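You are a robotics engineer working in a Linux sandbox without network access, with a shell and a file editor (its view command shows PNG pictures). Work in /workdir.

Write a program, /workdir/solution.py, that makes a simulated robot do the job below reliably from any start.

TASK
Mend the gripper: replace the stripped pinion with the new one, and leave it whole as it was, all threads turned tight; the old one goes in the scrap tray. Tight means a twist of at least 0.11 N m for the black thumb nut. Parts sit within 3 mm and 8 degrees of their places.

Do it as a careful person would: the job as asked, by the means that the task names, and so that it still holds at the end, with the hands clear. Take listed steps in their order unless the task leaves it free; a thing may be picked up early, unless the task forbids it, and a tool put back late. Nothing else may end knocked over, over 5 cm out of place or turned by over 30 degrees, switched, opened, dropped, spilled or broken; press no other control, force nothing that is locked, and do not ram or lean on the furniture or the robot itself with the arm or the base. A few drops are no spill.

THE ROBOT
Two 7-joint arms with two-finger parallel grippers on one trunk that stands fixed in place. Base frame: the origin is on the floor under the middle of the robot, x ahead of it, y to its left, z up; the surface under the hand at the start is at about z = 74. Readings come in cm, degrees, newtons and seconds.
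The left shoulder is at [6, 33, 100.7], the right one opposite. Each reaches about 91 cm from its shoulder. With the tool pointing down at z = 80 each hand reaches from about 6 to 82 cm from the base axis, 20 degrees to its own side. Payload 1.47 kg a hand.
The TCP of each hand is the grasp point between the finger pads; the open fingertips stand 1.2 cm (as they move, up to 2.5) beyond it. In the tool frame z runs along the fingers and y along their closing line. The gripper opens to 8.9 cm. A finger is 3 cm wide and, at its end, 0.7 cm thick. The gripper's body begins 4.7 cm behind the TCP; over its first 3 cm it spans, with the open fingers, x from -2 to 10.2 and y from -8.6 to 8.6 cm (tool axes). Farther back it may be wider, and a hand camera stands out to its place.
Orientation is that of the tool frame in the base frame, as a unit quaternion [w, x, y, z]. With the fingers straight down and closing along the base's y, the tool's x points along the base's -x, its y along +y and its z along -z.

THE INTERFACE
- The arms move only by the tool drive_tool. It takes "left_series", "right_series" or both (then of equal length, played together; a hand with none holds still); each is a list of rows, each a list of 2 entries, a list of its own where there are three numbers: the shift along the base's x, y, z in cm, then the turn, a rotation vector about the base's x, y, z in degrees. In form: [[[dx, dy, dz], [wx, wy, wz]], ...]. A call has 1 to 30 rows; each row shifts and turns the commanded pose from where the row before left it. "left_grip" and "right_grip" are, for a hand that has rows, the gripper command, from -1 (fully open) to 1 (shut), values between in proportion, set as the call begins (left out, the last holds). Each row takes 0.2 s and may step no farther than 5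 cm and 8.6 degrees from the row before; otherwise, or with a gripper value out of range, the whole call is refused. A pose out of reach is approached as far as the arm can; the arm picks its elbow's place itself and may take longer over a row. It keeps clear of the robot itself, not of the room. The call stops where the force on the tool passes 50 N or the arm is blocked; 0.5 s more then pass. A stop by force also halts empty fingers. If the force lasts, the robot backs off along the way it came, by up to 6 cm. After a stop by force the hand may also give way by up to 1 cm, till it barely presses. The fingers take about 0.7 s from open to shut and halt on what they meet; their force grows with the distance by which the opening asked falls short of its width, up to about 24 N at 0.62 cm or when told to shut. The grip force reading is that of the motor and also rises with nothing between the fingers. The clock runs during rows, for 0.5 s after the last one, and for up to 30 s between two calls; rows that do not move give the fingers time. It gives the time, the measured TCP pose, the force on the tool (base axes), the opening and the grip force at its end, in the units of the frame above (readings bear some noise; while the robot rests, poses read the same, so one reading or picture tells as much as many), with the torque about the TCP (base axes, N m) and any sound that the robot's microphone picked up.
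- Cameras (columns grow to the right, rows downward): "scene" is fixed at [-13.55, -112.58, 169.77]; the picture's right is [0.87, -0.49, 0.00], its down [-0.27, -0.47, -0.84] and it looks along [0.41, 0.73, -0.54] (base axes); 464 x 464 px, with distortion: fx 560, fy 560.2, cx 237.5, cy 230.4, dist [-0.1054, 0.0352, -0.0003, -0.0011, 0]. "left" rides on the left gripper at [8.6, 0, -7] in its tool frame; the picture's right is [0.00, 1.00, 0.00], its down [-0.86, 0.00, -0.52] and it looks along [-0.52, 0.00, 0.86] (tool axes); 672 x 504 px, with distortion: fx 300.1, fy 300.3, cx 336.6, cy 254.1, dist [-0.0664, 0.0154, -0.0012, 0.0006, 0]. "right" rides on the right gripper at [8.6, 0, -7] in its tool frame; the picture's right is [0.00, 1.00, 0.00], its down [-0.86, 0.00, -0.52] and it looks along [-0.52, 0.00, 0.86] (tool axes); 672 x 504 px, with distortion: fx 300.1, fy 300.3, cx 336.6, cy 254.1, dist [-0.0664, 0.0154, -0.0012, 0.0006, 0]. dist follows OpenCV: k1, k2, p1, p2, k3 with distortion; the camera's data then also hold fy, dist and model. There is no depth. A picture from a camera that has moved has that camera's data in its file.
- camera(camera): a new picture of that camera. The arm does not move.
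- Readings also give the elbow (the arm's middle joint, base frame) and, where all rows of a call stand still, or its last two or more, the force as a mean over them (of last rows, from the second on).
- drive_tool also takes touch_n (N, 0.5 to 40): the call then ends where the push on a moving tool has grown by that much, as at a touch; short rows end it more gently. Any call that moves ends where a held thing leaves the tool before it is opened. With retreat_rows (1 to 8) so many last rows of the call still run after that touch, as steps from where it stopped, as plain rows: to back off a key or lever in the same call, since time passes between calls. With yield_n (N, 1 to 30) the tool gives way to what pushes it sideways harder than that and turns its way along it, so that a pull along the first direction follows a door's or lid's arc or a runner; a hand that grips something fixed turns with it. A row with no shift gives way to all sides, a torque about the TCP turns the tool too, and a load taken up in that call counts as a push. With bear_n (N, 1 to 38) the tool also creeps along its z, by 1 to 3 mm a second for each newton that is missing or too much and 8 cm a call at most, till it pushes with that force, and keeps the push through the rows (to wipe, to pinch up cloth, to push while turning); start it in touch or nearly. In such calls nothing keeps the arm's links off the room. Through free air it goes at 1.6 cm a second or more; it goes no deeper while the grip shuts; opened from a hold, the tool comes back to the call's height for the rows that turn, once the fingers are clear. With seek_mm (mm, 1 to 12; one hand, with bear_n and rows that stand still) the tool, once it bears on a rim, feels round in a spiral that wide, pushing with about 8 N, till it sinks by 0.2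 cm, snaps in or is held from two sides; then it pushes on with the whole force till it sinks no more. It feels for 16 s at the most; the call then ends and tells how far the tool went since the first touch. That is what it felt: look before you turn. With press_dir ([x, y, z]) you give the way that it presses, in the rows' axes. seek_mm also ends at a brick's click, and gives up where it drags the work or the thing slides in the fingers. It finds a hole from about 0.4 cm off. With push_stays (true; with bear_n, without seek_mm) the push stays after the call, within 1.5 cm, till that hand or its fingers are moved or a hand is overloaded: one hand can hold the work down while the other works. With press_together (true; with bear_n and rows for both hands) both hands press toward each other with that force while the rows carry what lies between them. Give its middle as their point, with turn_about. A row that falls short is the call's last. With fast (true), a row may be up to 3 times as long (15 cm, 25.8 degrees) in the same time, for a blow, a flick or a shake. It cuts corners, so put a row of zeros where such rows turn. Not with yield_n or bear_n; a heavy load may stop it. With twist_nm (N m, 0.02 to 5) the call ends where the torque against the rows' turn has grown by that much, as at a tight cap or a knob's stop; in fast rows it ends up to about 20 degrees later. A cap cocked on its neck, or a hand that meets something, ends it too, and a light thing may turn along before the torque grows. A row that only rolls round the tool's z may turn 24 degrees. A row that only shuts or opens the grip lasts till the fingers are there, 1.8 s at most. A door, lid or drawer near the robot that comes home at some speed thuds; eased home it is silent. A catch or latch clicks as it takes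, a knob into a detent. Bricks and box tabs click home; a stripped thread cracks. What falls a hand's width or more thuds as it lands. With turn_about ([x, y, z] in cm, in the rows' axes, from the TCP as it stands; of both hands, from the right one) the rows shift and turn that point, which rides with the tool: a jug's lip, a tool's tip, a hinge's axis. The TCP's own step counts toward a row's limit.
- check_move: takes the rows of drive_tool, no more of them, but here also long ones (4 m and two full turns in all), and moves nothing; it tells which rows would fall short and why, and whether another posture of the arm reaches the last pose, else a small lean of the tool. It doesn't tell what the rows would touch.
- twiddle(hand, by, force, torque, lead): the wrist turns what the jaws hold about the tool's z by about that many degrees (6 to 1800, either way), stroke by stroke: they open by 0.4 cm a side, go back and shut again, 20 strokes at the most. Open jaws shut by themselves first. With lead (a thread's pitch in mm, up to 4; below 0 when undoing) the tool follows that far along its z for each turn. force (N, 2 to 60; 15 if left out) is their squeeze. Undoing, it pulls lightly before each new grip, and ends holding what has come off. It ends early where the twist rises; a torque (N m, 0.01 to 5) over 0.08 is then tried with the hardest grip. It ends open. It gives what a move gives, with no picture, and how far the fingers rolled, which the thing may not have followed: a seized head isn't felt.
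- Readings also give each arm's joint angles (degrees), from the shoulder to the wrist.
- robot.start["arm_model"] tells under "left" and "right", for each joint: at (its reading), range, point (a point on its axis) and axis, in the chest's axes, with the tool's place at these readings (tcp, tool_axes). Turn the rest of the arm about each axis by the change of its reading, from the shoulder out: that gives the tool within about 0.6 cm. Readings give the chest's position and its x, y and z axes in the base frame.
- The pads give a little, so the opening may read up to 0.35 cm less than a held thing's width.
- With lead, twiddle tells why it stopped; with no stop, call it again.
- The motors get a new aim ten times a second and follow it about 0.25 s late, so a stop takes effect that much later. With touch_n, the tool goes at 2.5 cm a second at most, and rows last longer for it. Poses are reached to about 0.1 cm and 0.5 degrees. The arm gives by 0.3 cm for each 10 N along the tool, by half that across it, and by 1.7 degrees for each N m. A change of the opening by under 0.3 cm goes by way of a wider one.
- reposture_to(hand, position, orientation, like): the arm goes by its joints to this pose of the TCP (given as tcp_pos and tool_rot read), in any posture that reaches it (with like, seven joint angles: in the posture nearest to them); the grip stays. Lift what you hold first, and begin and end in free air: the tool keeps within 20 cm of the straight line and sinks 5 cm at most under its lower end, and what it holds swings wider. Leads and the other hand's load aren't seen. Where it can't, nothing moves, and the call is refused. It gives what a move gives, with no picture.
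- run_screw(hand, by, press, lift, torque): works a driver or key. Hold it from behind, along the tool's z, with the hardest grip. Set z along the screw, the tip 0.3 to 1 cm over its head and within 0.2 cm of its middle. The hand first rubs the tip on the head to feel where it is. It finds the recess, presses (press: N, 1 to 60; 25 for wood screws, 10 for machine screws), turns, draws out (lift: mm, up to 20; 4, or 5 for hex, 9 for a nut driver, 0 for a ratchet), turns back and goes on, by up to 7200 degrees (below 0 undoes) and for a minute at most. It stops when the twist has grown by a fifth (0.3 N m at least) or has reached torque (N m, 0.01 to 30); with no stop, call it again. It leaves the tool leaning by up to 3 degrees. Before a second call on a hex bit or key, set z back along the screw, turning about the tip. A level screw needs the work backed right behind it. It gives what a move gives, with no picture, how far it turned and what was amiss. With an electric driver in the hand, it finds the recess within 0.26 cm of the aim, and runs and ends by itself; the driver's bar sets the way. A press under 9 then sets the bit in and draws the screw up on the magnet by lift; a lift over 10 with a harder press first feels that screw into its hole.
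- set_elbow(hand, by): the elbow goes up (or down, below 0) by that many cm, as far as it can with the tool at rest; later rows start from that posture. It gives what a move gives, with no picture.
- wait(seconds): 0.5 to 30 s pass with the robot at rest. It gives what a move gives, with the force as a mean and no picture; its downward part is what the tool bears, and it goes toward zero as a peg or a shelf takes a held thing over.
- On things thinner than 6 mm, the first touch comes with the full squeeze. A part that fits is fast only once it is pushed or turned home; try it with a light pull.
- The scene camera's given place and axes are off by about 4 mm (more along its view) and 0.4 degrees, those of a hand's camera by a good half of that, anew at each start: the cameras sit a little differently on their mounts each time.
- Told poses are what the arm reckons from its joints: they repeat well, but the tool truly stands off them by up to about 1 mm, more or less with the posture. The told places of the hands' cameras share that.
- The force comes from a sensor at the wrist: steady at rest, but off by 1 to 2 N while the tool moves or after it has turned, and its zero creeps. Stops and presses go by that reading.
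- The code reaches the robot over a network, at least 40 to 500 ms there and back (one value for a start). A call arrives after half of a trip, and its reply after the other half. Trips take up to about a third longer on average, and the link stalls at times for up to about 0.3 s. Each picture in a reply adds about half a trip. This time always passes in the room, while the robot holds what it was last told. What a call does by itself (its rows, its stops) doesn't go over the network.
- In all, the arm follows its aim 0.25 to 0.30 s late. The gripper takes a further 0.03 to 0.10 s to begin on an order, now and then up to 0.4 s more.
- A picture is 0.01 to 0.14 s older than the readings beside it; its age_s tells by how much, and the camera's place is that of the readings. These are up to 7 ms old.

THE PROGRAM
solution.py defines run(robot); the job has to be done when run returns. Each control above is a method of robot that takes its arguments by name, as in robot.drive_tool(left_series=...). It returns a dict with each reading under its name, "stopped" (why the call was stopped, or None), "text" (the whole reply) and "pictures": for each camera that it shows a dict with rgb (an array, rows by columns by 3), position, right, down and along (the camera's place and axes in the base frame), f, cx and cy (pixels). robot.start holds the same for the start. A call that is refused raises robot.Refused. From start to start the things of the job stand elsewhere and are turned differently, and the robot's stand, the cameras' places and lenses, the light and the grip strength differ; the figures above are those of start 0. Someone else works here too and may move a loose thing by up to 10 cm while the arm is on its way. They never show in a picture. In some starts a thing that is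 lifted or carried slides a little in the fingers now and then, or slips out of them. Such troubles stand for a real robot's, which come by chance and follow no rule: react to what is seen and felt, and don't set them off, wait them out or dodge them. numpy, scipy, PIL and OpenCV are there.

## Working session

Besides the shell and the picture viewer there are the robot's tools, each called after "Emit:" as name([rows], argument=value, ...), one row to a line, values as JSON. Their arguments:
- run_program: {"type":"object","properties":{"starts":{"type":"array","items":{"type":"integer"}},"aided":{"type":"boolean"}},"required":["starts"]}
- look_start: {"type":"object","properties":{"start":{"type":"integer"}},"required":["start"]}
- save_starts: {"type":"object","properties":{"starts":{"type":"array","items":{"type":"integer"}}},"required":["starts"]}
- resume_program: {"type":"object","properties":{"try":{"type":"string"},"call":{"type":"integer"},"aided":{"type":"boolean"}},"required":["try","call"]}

Start 0 reads:
clock: 0.0
left_tcp_pos: [44.07, 30.27, 104.98]
left_tool_rot: [0.0, -0.001, 1.0, 0.0]
left_force: [0.0, 0.0, 0.0]
left_torque: [0.0, 0.0, 0.0]
left_finger_gap: 8.87
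left_grip_force: 0.0
left_joint angles: [53.8, -26.3, -40.3, 121.8, -17.0, 79.3, -160.1]
left_elbow: [3.21, 42.61, 128.71]
right_tcp_pos: [38.27, -8.24, 107.82]
right_tool_rot: [0.0, 0.0, 1.0, 0.0]
right_force: [0.0, 0.0, 0.0]
right_torque: [0.0, 0.0, 0.0]
right_finger_gap: 8.87
right_grip_force: 0.0
right_joint angles: [46.2, -14.1, -7.6, 113.3, -1.9, 80.7, -140.8]
right_elbow: [5.1, -35.01, 130.39]
chest position: [0.01, 0.0, 100.69]
chest axes: [[1.0, 0.0, 0.0], [0.0, 1.0, 0.0], [0.0, 0.0, 1.0]]
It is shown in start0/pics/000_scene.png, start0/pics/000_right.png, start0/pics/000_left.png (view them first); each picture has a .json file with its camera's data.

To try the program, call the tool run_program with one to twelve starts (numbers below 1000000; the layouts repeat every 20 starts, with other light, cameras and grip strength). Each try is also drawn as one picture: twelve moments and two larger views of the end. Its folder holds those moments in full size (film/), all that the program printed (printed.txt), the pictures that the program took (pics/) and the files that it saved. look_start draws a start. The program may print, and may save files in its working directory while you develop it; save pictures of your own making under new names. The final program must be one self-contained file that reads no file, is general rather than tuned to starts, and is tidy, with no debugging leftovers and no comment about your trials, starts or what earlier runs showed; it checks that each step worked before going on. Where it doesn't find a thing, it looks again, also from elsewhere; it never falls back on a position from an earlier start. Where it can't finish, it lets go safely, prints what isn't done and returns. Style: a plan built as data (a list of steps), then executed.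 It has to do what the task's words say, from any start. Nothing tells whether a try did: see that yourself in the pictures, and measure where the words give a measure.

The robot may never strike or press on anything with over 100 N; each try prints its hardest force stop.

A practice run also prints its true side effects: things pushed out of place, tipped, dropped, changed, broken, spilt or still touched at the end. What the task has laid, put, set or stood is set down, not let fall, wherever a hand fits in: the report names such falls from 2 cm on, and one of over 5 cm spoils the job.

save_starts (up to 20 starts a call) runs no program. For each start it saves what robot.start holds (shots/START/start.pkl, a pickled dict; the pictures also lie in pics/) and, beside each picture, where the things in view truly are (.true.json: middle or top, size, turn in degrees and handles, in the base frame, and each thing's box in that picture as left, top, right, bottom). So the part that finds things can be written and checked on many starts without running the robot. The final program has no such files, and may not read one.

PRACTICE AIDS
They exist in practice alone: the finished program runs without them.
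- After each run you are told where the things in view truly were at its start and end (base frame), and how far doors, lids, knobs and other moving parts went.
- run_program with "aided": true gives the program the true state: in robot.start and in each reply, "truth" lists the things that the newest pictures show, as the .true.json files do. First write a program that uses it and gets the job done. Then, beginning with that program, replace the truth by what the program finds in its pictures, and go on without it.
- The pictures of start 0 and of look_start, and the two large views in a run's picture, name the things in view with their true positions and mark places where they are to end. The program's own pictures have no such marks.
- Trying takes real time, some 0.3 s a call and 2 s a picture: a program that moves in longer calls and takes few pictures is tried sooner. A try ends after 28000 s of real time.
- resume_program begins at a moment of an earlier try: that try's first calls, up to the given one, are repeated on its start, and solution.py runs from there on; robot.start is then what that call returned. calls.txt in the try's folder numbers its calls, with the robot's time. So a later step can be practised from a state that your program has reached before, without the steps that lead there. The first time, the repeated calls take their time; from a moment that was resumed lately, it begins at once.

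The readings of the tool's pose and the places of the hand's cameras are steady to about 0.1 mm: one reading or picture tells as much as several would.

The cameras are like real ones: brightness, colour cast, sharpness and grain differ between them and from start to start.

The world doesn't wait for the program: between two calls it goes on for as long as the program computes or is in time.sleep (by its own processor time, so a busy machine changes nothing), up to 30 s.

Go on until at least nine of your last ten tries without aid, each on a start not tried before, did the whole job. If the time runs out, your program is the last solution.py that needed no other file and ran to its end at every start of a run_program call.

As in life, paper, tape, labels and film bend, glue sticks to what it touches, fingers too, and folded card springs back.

```bash
cd /workdir; ls -laR . | head -50; cat start0/pics/*.json; nproc; free -g
```

```text
.:
total 16
drwxr-xr-x  4 agent agent 4096 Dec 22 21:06 .
drwxr-xr-x 22 root  root  4096 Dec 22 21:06 ..
drwxr-xr-x  2 agent agent 4096 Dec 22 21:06 pics
drwxr-xr-x  3 agent agent 4096 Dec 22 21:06 start0

./pics:
total 8
drwxr-xr-x 2 agent agent 4096 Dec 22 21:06 .
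drwxr-xr-x 4 agent agent 4096 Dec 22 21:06 ..

./start0:
total 12
drwxr-xr-x 3 agent agent 4096 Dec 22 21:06 .
drwxr-xr-x 4 agent agent 4096 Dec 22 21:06 ..
drwxr-xr-x 2 agent agent 4096 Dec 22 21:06 pics

./start0/pics:
total 1048
drwxr-xr-x 2 agent agent   4096 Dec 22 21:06 .
drwxr-xr-x 3 agent agent   4096 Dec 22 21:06 ..
-rw-r--r-- 1 agent agent    273 Jan  1  1970 000_left.json
-rw-r--r-- 1 agent agent 380496 Jan  1  1970 000_left.png
-rw-r--r-- 1 agent agent    272 Jan  1  1970 000_right.json
-rw-r--r-- 1 agent agent 358808 Jan  1  1970 000_right.png
-rw-r--r-- 1 agent agent    278 Jan  1  1970 000_scene.json
-rw-r--r-- 1 agent agent 309043 Jan  1  1970 000_scene.png
{"position": [35.55, 30.27, 112.01], "right": [-0.0021, 1.0, -0.0009], "down": [0.8561, 0.0022, 0.5169], "along": [0.5169, 0.0003, -0.8561], "f": 300.1, "cx": 336.6, "cy": 254.1, "fy": 300.3, "dist": [-0.0664, 0.0154, -0.0012, 0.0006, 0], "model": "radial", "age_s": 0.112}{"position": [29.7, -8.29, 114.74], "right": [-0.0005, 1.0, -0.0006], "down": [0.8559, 0.0008, 0.5172], "along": [0.5172, -0.0002, -0.8559], "f": 300.1, "cx": 336.6, "cy": 254.1, "fy": 300.3, "dist": [-0.0664, 0.0154, -0.0012, 0.0006, 0], "model": "radial", "age_s": 0.12}{"position": [-13.55, -112.58, 169.77], "right": [0.8711, -0.4911, 0.0], "down": [-0.2654, -0.4707, -0.8415], "along": [0.4133, 0.733, -0.5403], "f": 560.0, "cx": 237.5, "cy": 230.4, "fy": 560.2, "dist": [-0.1054, 0.0352, -0.0003, -0.0011, 0], "model": "radial", "age_s": 0.133}2
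               total        used        free      shared  buff/cache   available
Mem:               3           0           3           0           0           3
Swap:              0           0           0
```

View /workdir/start0/pics/000_scene.png

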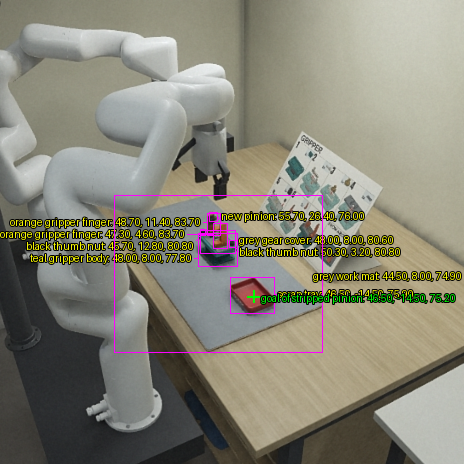

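View /workdir/start0/pics/000_right.png

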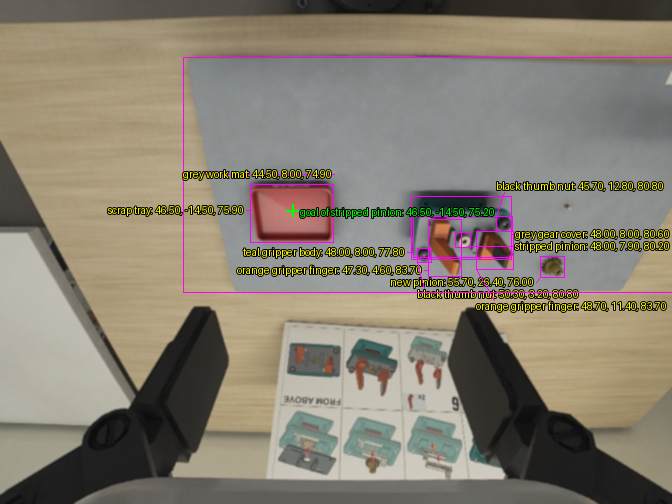

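View /workdir/start0/pics/000_left.png

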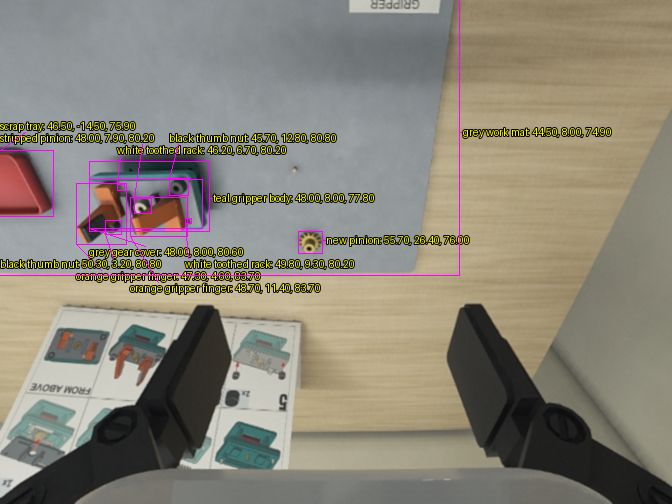

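Emit:
save_starts(starts=[0,1,2,3,4,5,6,7,8,9,10,11,12,13,14,15,16,17,18,19])

```text
shots/0: start.pkl, pics/000_scene.true.json, pics/000_right.true.json, pics/000_left.true.json
shots/1: start.pkl, pics/000_scene.true.json, pics/000_right.true.json, pics/000_left.true.json
shots/2: start.pkl, pics/000_scene.true.json, pics/000_right.true.json, pics/000_left.true.json
shots/3: start.pkl, pics/000_scene.true.json, pics/000_right.true.json, pics/000_left.true.json
shots/4: start.pkl, pics/000_scene.true.json, pics/000_right.true.json, pics/000_left.true.json
shots/5: start.pkl, pics/000_scene.true.json, pics/000_right.true.json, pics/000_left.true.json
shots/6: start.pkl, pics/000_scene.true.json, pics/000_right.true.json, pics/000_left.true.json
shots/7: start.pkl, pics/000_scene.true.json, pics/000_right.true.json, pics/000_left.true.json
shots/8: start.pkl, pics/000_scene.true.json, pics/000_right.true.json, pics/000_left.true.json
shots/9: start.pkl, pics/000_scene.true.json, pics/000_right.true.json, pics/000_left.true.json
shots/10: start.pkl, pics/000_scene.true.json, pics/000_right.true.json, pics/000_left.true.json
shots/11: start.pkl, pics/000_scene.true.json, pics/000_right.true.json, pics/000_left.true.json
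shots/12: start.pkl, pics/000_scene.true.json, pics/000_right.true.json, pics/000_left.true.json
shots/13: start.pkl, pics/000_scene.true.json, pics/000_right.true.json, pics/000_left.true.json
shots/14: start.pkl, pics/000_scene.true.json, pics/000_right.true.json, pics/000_left.true.json
shots/15: start.pkl, pics/000_scene.true.json, pics/000_right.true.json, pics/000_left.true.json
shots/16: start.pkl, pics/000_scene.true.json, pics/000_right.true.json, pics/000_left.true.json
shots/17: start.pkl, pics/000_scene.true.json, pics/000_right.true.json, pics/000_left.true.json
shots/18: start.pkl, pics/000_scene.true.json, pics/000_right.true.json, pics/000_left.true.json
shots/19: start.pkl, pics/000_scene.true.json, pics/000_right.true.json, pics/000_left.true.json
```

```bash
cd /workdir; ls shots/0/pics; cat shots/0/pics/000_left.true.json; echo; python3 -c "
import pickle
s=pickle.load(open('shots/0/start.pkl','rb'))
for k,v in s.items():
    if k!='pictures': print(k,':',v)
for k,v in s['pictures'].items():
    print(k,{a:(b if a!='rgb' else b.shape) for a,b in v.items()})
"; python3 -c "import cv2,scipy,numpy,sys;print(cv2.__version__,scipy.__version__,numpy.__version__,sys.version)"; pip list 2>/dev/null
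```

```text
000_left.json
000_left.png
000_left.true.json
000_right.json
000_right.png
000_right.true.json
000_scene.json
000_scene.png
000_scene.true.json
{"time_s": 0.0, "things": [{"name": "new pinion", "centre": [55.7, 26.4, 76.0], "size": [3.1, 3.2, 2.4], "yaw": 147.0, "tilt": 0, "foot_top_z": [74.8, 77.2], "box": [298, 231, 322, 253]}, {"name": "grey gear cover", "centre": [48.0, 8.0, 80.6], "size": [12.0, 5.8, 1.5], "yaw": -90.0, "tilt": 0, "foot_top_z": [79.9, 81.4], "box": [89, 179, 202, 228]}, {"name": "white toothed rack", "centre": [46.2, 6.7, 80.2], "size": [6.2, 1.4, 2.4], "yaw": -90.0, "tilt": 3, "foot_top_z": [79.0, 81.5], "box": [117, 184, 124, 190]}, {"name": "white toothed rack", "centre": [49.8, 9.3, 80.2], "size": [6.2, 1.4, 2.4], "yaw": 90.0, "tilt": 3, "foot_top_z": [79.0, 81.5], "box": [185, 218, 191, 223]}, {"name": "orange gripper finger", "centre": [47.3, 4.6, 83.7], "size": [1.8, 3.8, 6.8], "yaw": -90.0, "tilt": 3, "foot_top_z": [80.2, 87.2], "box": [76, 183, 126, 244]}, {"name": "black thumb nut", "centre": [50.3, 3.2, 80.8], "size": [1.6, 1.6, 1.2], "yaw": -90.0, "tilt": 0, "foot_top_z": [80.2, 81.4], "box": [105, 220, 121, 234]}, {"name": "orange gripper finger", "centre": [48.7, 11.4, 83.7], "size": [1.8, 3.8, 6.8], "yaw": 90.0, "tilt": 3, "foot_top_z": [80.2, 87.2], "box": [130, 197, 187, 236]}, {"name": "black thumb nut", "centre": [45.7, 12.8, 80.8], "size": [1.6, 1.6, 1.2], "yaw": -90.0, "tilt": 0, "foot_top_z": [80.2, 81.4], "box": [169, 178, 188, 195]}, {"name": "stripped pinion", "centre": [48.0, 7.9, 80.2], "size": [2.8, 3.2, 2.4], "yaw": -90.0, "tilt": 0, "foot_top_z": [79.0, 81.4], "box": [134, 198, 151, 213]}, {"name": "scrap tray", "top": [46.5, -14.5, 75.2], "size": [10.4, 7.4], "yaw": -90.0}, {"name": "scrap tray", "centre":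 [46.5, -14.5, 75.9], "size": [11.0, 8.0, 2.2], "yaw": -90.0, "tilt": 0, "foot_top_z": [74.8, 77.0], "box": [-3, 150, 53, 216]}, {"name": "teal gripper body", "centre": [48.0, 8.0, 77.8], "size": [12.0, 7.2, 6.1], "yaw": -90.0, "tilt": 0, "foot_top_z": [74.8, 80.9], "box": [89, 161, 209, 231]}, {"name": "grey work mat", "centre": [44.5, 8.0, 74.9], "size": [68.0, 34.0, 1.8], "yaw": -90.0, "tilt": 0, "foot_top_z": [74.0, 75.8], "box": [-3, -7, 459, 275]}]}
stopped : None
text : clock: 0.0
left_tcp_pos: [44.07, 30.27, 104.98]
left_tool_rot: [0.0, -0.001, 1.0, 0.0]
left_force: [0.0, 0.0, 0.0]
left_torque: [0.0, 0.0, 0.0]
left_finger_gap: 8.87
left_grip_force: 0.0
left_joint angles: [53.8, -26.3, -40.3, 121.8, -17.0, 79.3, -160.1]
left_elbow: [3.21, 42.61, 128.71]
right_tcp_pos: [38.27, -8.24, 107.82]
right_tool_rot: [0.0, 0.0, 1.0, 0.0]
right_force: [0.0, 0.0, 0.0]
right_torque: [0.0, 0.0, 0.0]
right_finger_gap: 8.87
right_grip_force: 0.0
right_joint angles: [46.2, -14.1, -7.6, 113.3, -1.9, 80.7, -140.8]
right_elbow: [5.1, -35.01, 130.39]
chest position: [0.01, 0.0, 100.69]
chest axes: [[1.0, 0.0, 0.0], [0.0, 1.0, 0.0], [0.0, 0.0, 1.0]]
clock : 0.0
left_tcp_pos : [44.07, 30.27, 104.98]
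left_tool_rot : [0.0, -0.001, 1.0, 0.0]
left_force : [0.0, 0.0, 0.0]
left_torque : [0.0, 0.0, 0.0]
left_finger_gap : 8.87
left_grip_force : 0.0
left_joint angles : [53.8, -26.3, -40.3, 121.8, -17.0, 79.3, -160.1]
left_elbow : [3.21, 42.61, 128.71]
right_tcp_pos : [38.27, -8.24, 107.82]
right_tool_rot : [0.0, 0.0, 1.0, 0.0]
right_force : [0.0, 0.0, 0.0]
right_torque : [0.0, 0.0, 0.0]
right_finger_gap : 8.87
right_grip_force : 0.0
right_joint angles : [46.2, -14.1, -7.6, 113.3, -1.9, 80.7, -140.8]
right_elbow : [5.1, -35.01, 130.39]
chest position : [0.01, 0.0, 100.69]
chest axes : [[1.0, 0.0, 0.0], [0.0, 1.0, 0.0], [0.0, 0.0, 1.0]]
arm_model : {'left': {'at': [53.79, -26.32, -40.29, 121.85, -16.95, 79.29, -160.09], 'range': [[-175.0, 175.0], [-116.0, 118.0], [-175.0, 175.0], [-3.0, 181.0], [-175.0, 175.0], [-95.0, 178.0], [-175.0, 175.0]], 'point': [[6.0, 33.0, 0.0], [6.0, 33.0, 0.0], [-1.67, 43.48, 26.26], [3.19, 42.59, 28.04], [36.91, 32.85, 28.96], [36.91, 32.85, 28.96], [44.06, 30.27, 19.26]], 'axis': [[0.0, 0.0, -1.0], [0.8069, 0.5907, 0.0], [0.2619, -0.3577, -0.8963], [0.2731, 0.9183, -0.2867], [-0.9245, 0.3329, 0.1857], [0.3388, 0.9409, -0.0002], [-0.0001, 0.0003, 1.0]], 'slides': [False, False, False, False, False, False, False], 'tcp': [44.06, 30.27, 4.28], 'tool_axes': [[-1.0, -0.0019, -0.0001], [-0.0019, 1.0, -0.0003], [0.0001, -0.0003, -1.0]]}, 'right': {'at': [46.24, -14.1, -7.56, 113.29, -1.88, 80.66, -140.8], 'range': [[-175.0, 175.0], [-116.0, 118.0], [-175.0, 175.0], [-3.0, 181.0], [-175.0, 175.0], [-95.0, 178.0], [-175.0, 175.0]], 'point': [[6.0, -33.0, 0.0], [6.0, -33.0, 0.0], [1.06, -38.15, 28.42], [5.05, -34.99, 29.69], [32.38, -13.03, 31.79], [32.38, -13.03, 31.79], [38.27, -8.22, 22.1]], 'axis': [[0.0, 0.0, 1.0], [-0.7222, 0.6917, 0.0], [-0.1685, -0.1759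, 0.9699], [-0.6276, 0.7779, 0.0321], [0.7647, 0.6237, -0.1617], [-0.6321, 0.7749, -0.0003], [0.0007, 0.0001, -1.0]], 'slides': [False, False, False, False, False, False, False], 'tcp': [38.28, -8.22, 7.12], 'tool_axes': [[-1.0, 0.0, -0.0007], [0.0, 1.0, 0.0001], [0.0007, 0.0001, -1.0]]}}
scene {'position': array([ -13.55, -112.58,  169.77]), 'right': array([ 0.8711, -0.4911,  0.    ]), 'down': array([-0.2654, -0.4707, -0.8415]), 'along': array([ 0.4133,  0.733 , -0.5403]), 'f': 560.0, 'cx': 237.5, 'cy': 230.4, 'fy': 560.2, 'dist': array([-0.1054,  0.0352, -0.0003, -0.0011,  0.    ]), 'model': 'radial', 'age_s': 0.133, 'rgb': (464, 464, 3)}
right {'position': array([ 29.7 ,  -8.29, 114.74]), 'right': array([-5.e-04,  1.e+00, -6.e-04]), 'down': array([8.559e-01, 8.000e-04, 5.172e-01]), 'along': array([ 5.172e-01, -2.000e-04, -8.559e-01]), 'f': 300.1, 'cx': 336.6, 'cy': 254.1, 'fy': 300.3, 'dist': array([-0.0664,  0.0154, -0.0012,  0.0006,  0.    ]), 'model': 'radial', 'age_s': 0.12, 'rgb': (504, 672, 3)}
left {'position': array([ 35.55,  30.27, 112.01]), 'right': array([-2.1e-03,  1.0e+00, -9.0e-04]), 'down': array([0.8561, 0.0022, 0.5169]), 'along': array([ 5.169e-01,  3.000e-04, -8.561e-01]), 'f': 300.1, 'cx': 336.6, 'cy': 254.1, 'fy': 300.3, 'dist': array([-0.0664,  0.0154, -0.0012,  0.0006,  0.    ]), 'model': 'radial', 'age_s': 0.112, 'rgb': (504, 672, 3)}
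4.12.0 1.16.1 2.3.5 3.13.15 (main, Aug  5 2026, 12:25:43) [GCC 15.3.0]
```

```bash
cd /workdir; cat > mont.py <<'E'
import cv2,numpy as np,sys
def mont(files,out,cols=4,scale=1.0):
    ims=[cv2.imread(f) if isinstance(f,str) else f for f in files]
    ims=[cv2.resize(i,None,fx=scale,fy=scale,interpolation=cv2.INTER_AREA if scale<1 else cv2.INTER_CUBIC) for i in ims]
    h=max(i.shape[0] for i in ims);w=max(i.shape[1] for i in ims)
    rows=(len(ims)+cols-1)//cols
    M=np.zeros((rows*h,cols*w,3),np.uint8)
    for k,i in enumerate(ims):
        r,c=divmod(k,cols);M[r*h:r*h+i.shape[0],c*w:c*w+i.shape[1]]=i
    cv2.imwrite(out,M)
E
mkdir -p v; python3 -c "
from mont import *
mont([f'shots/{i}/pics/000_scene.png' for i in range(20)],'v/sc.png',5,0.8)
mont([f'shots/{i}/pics/000_right.png' for i in range(20)],'v/r.png',5,0.55)
mont([f'shots/{i}/pics/000_left.png' for i in range(20)],'v/l.png',5,0.55)
"
```

```text
(no output)
```

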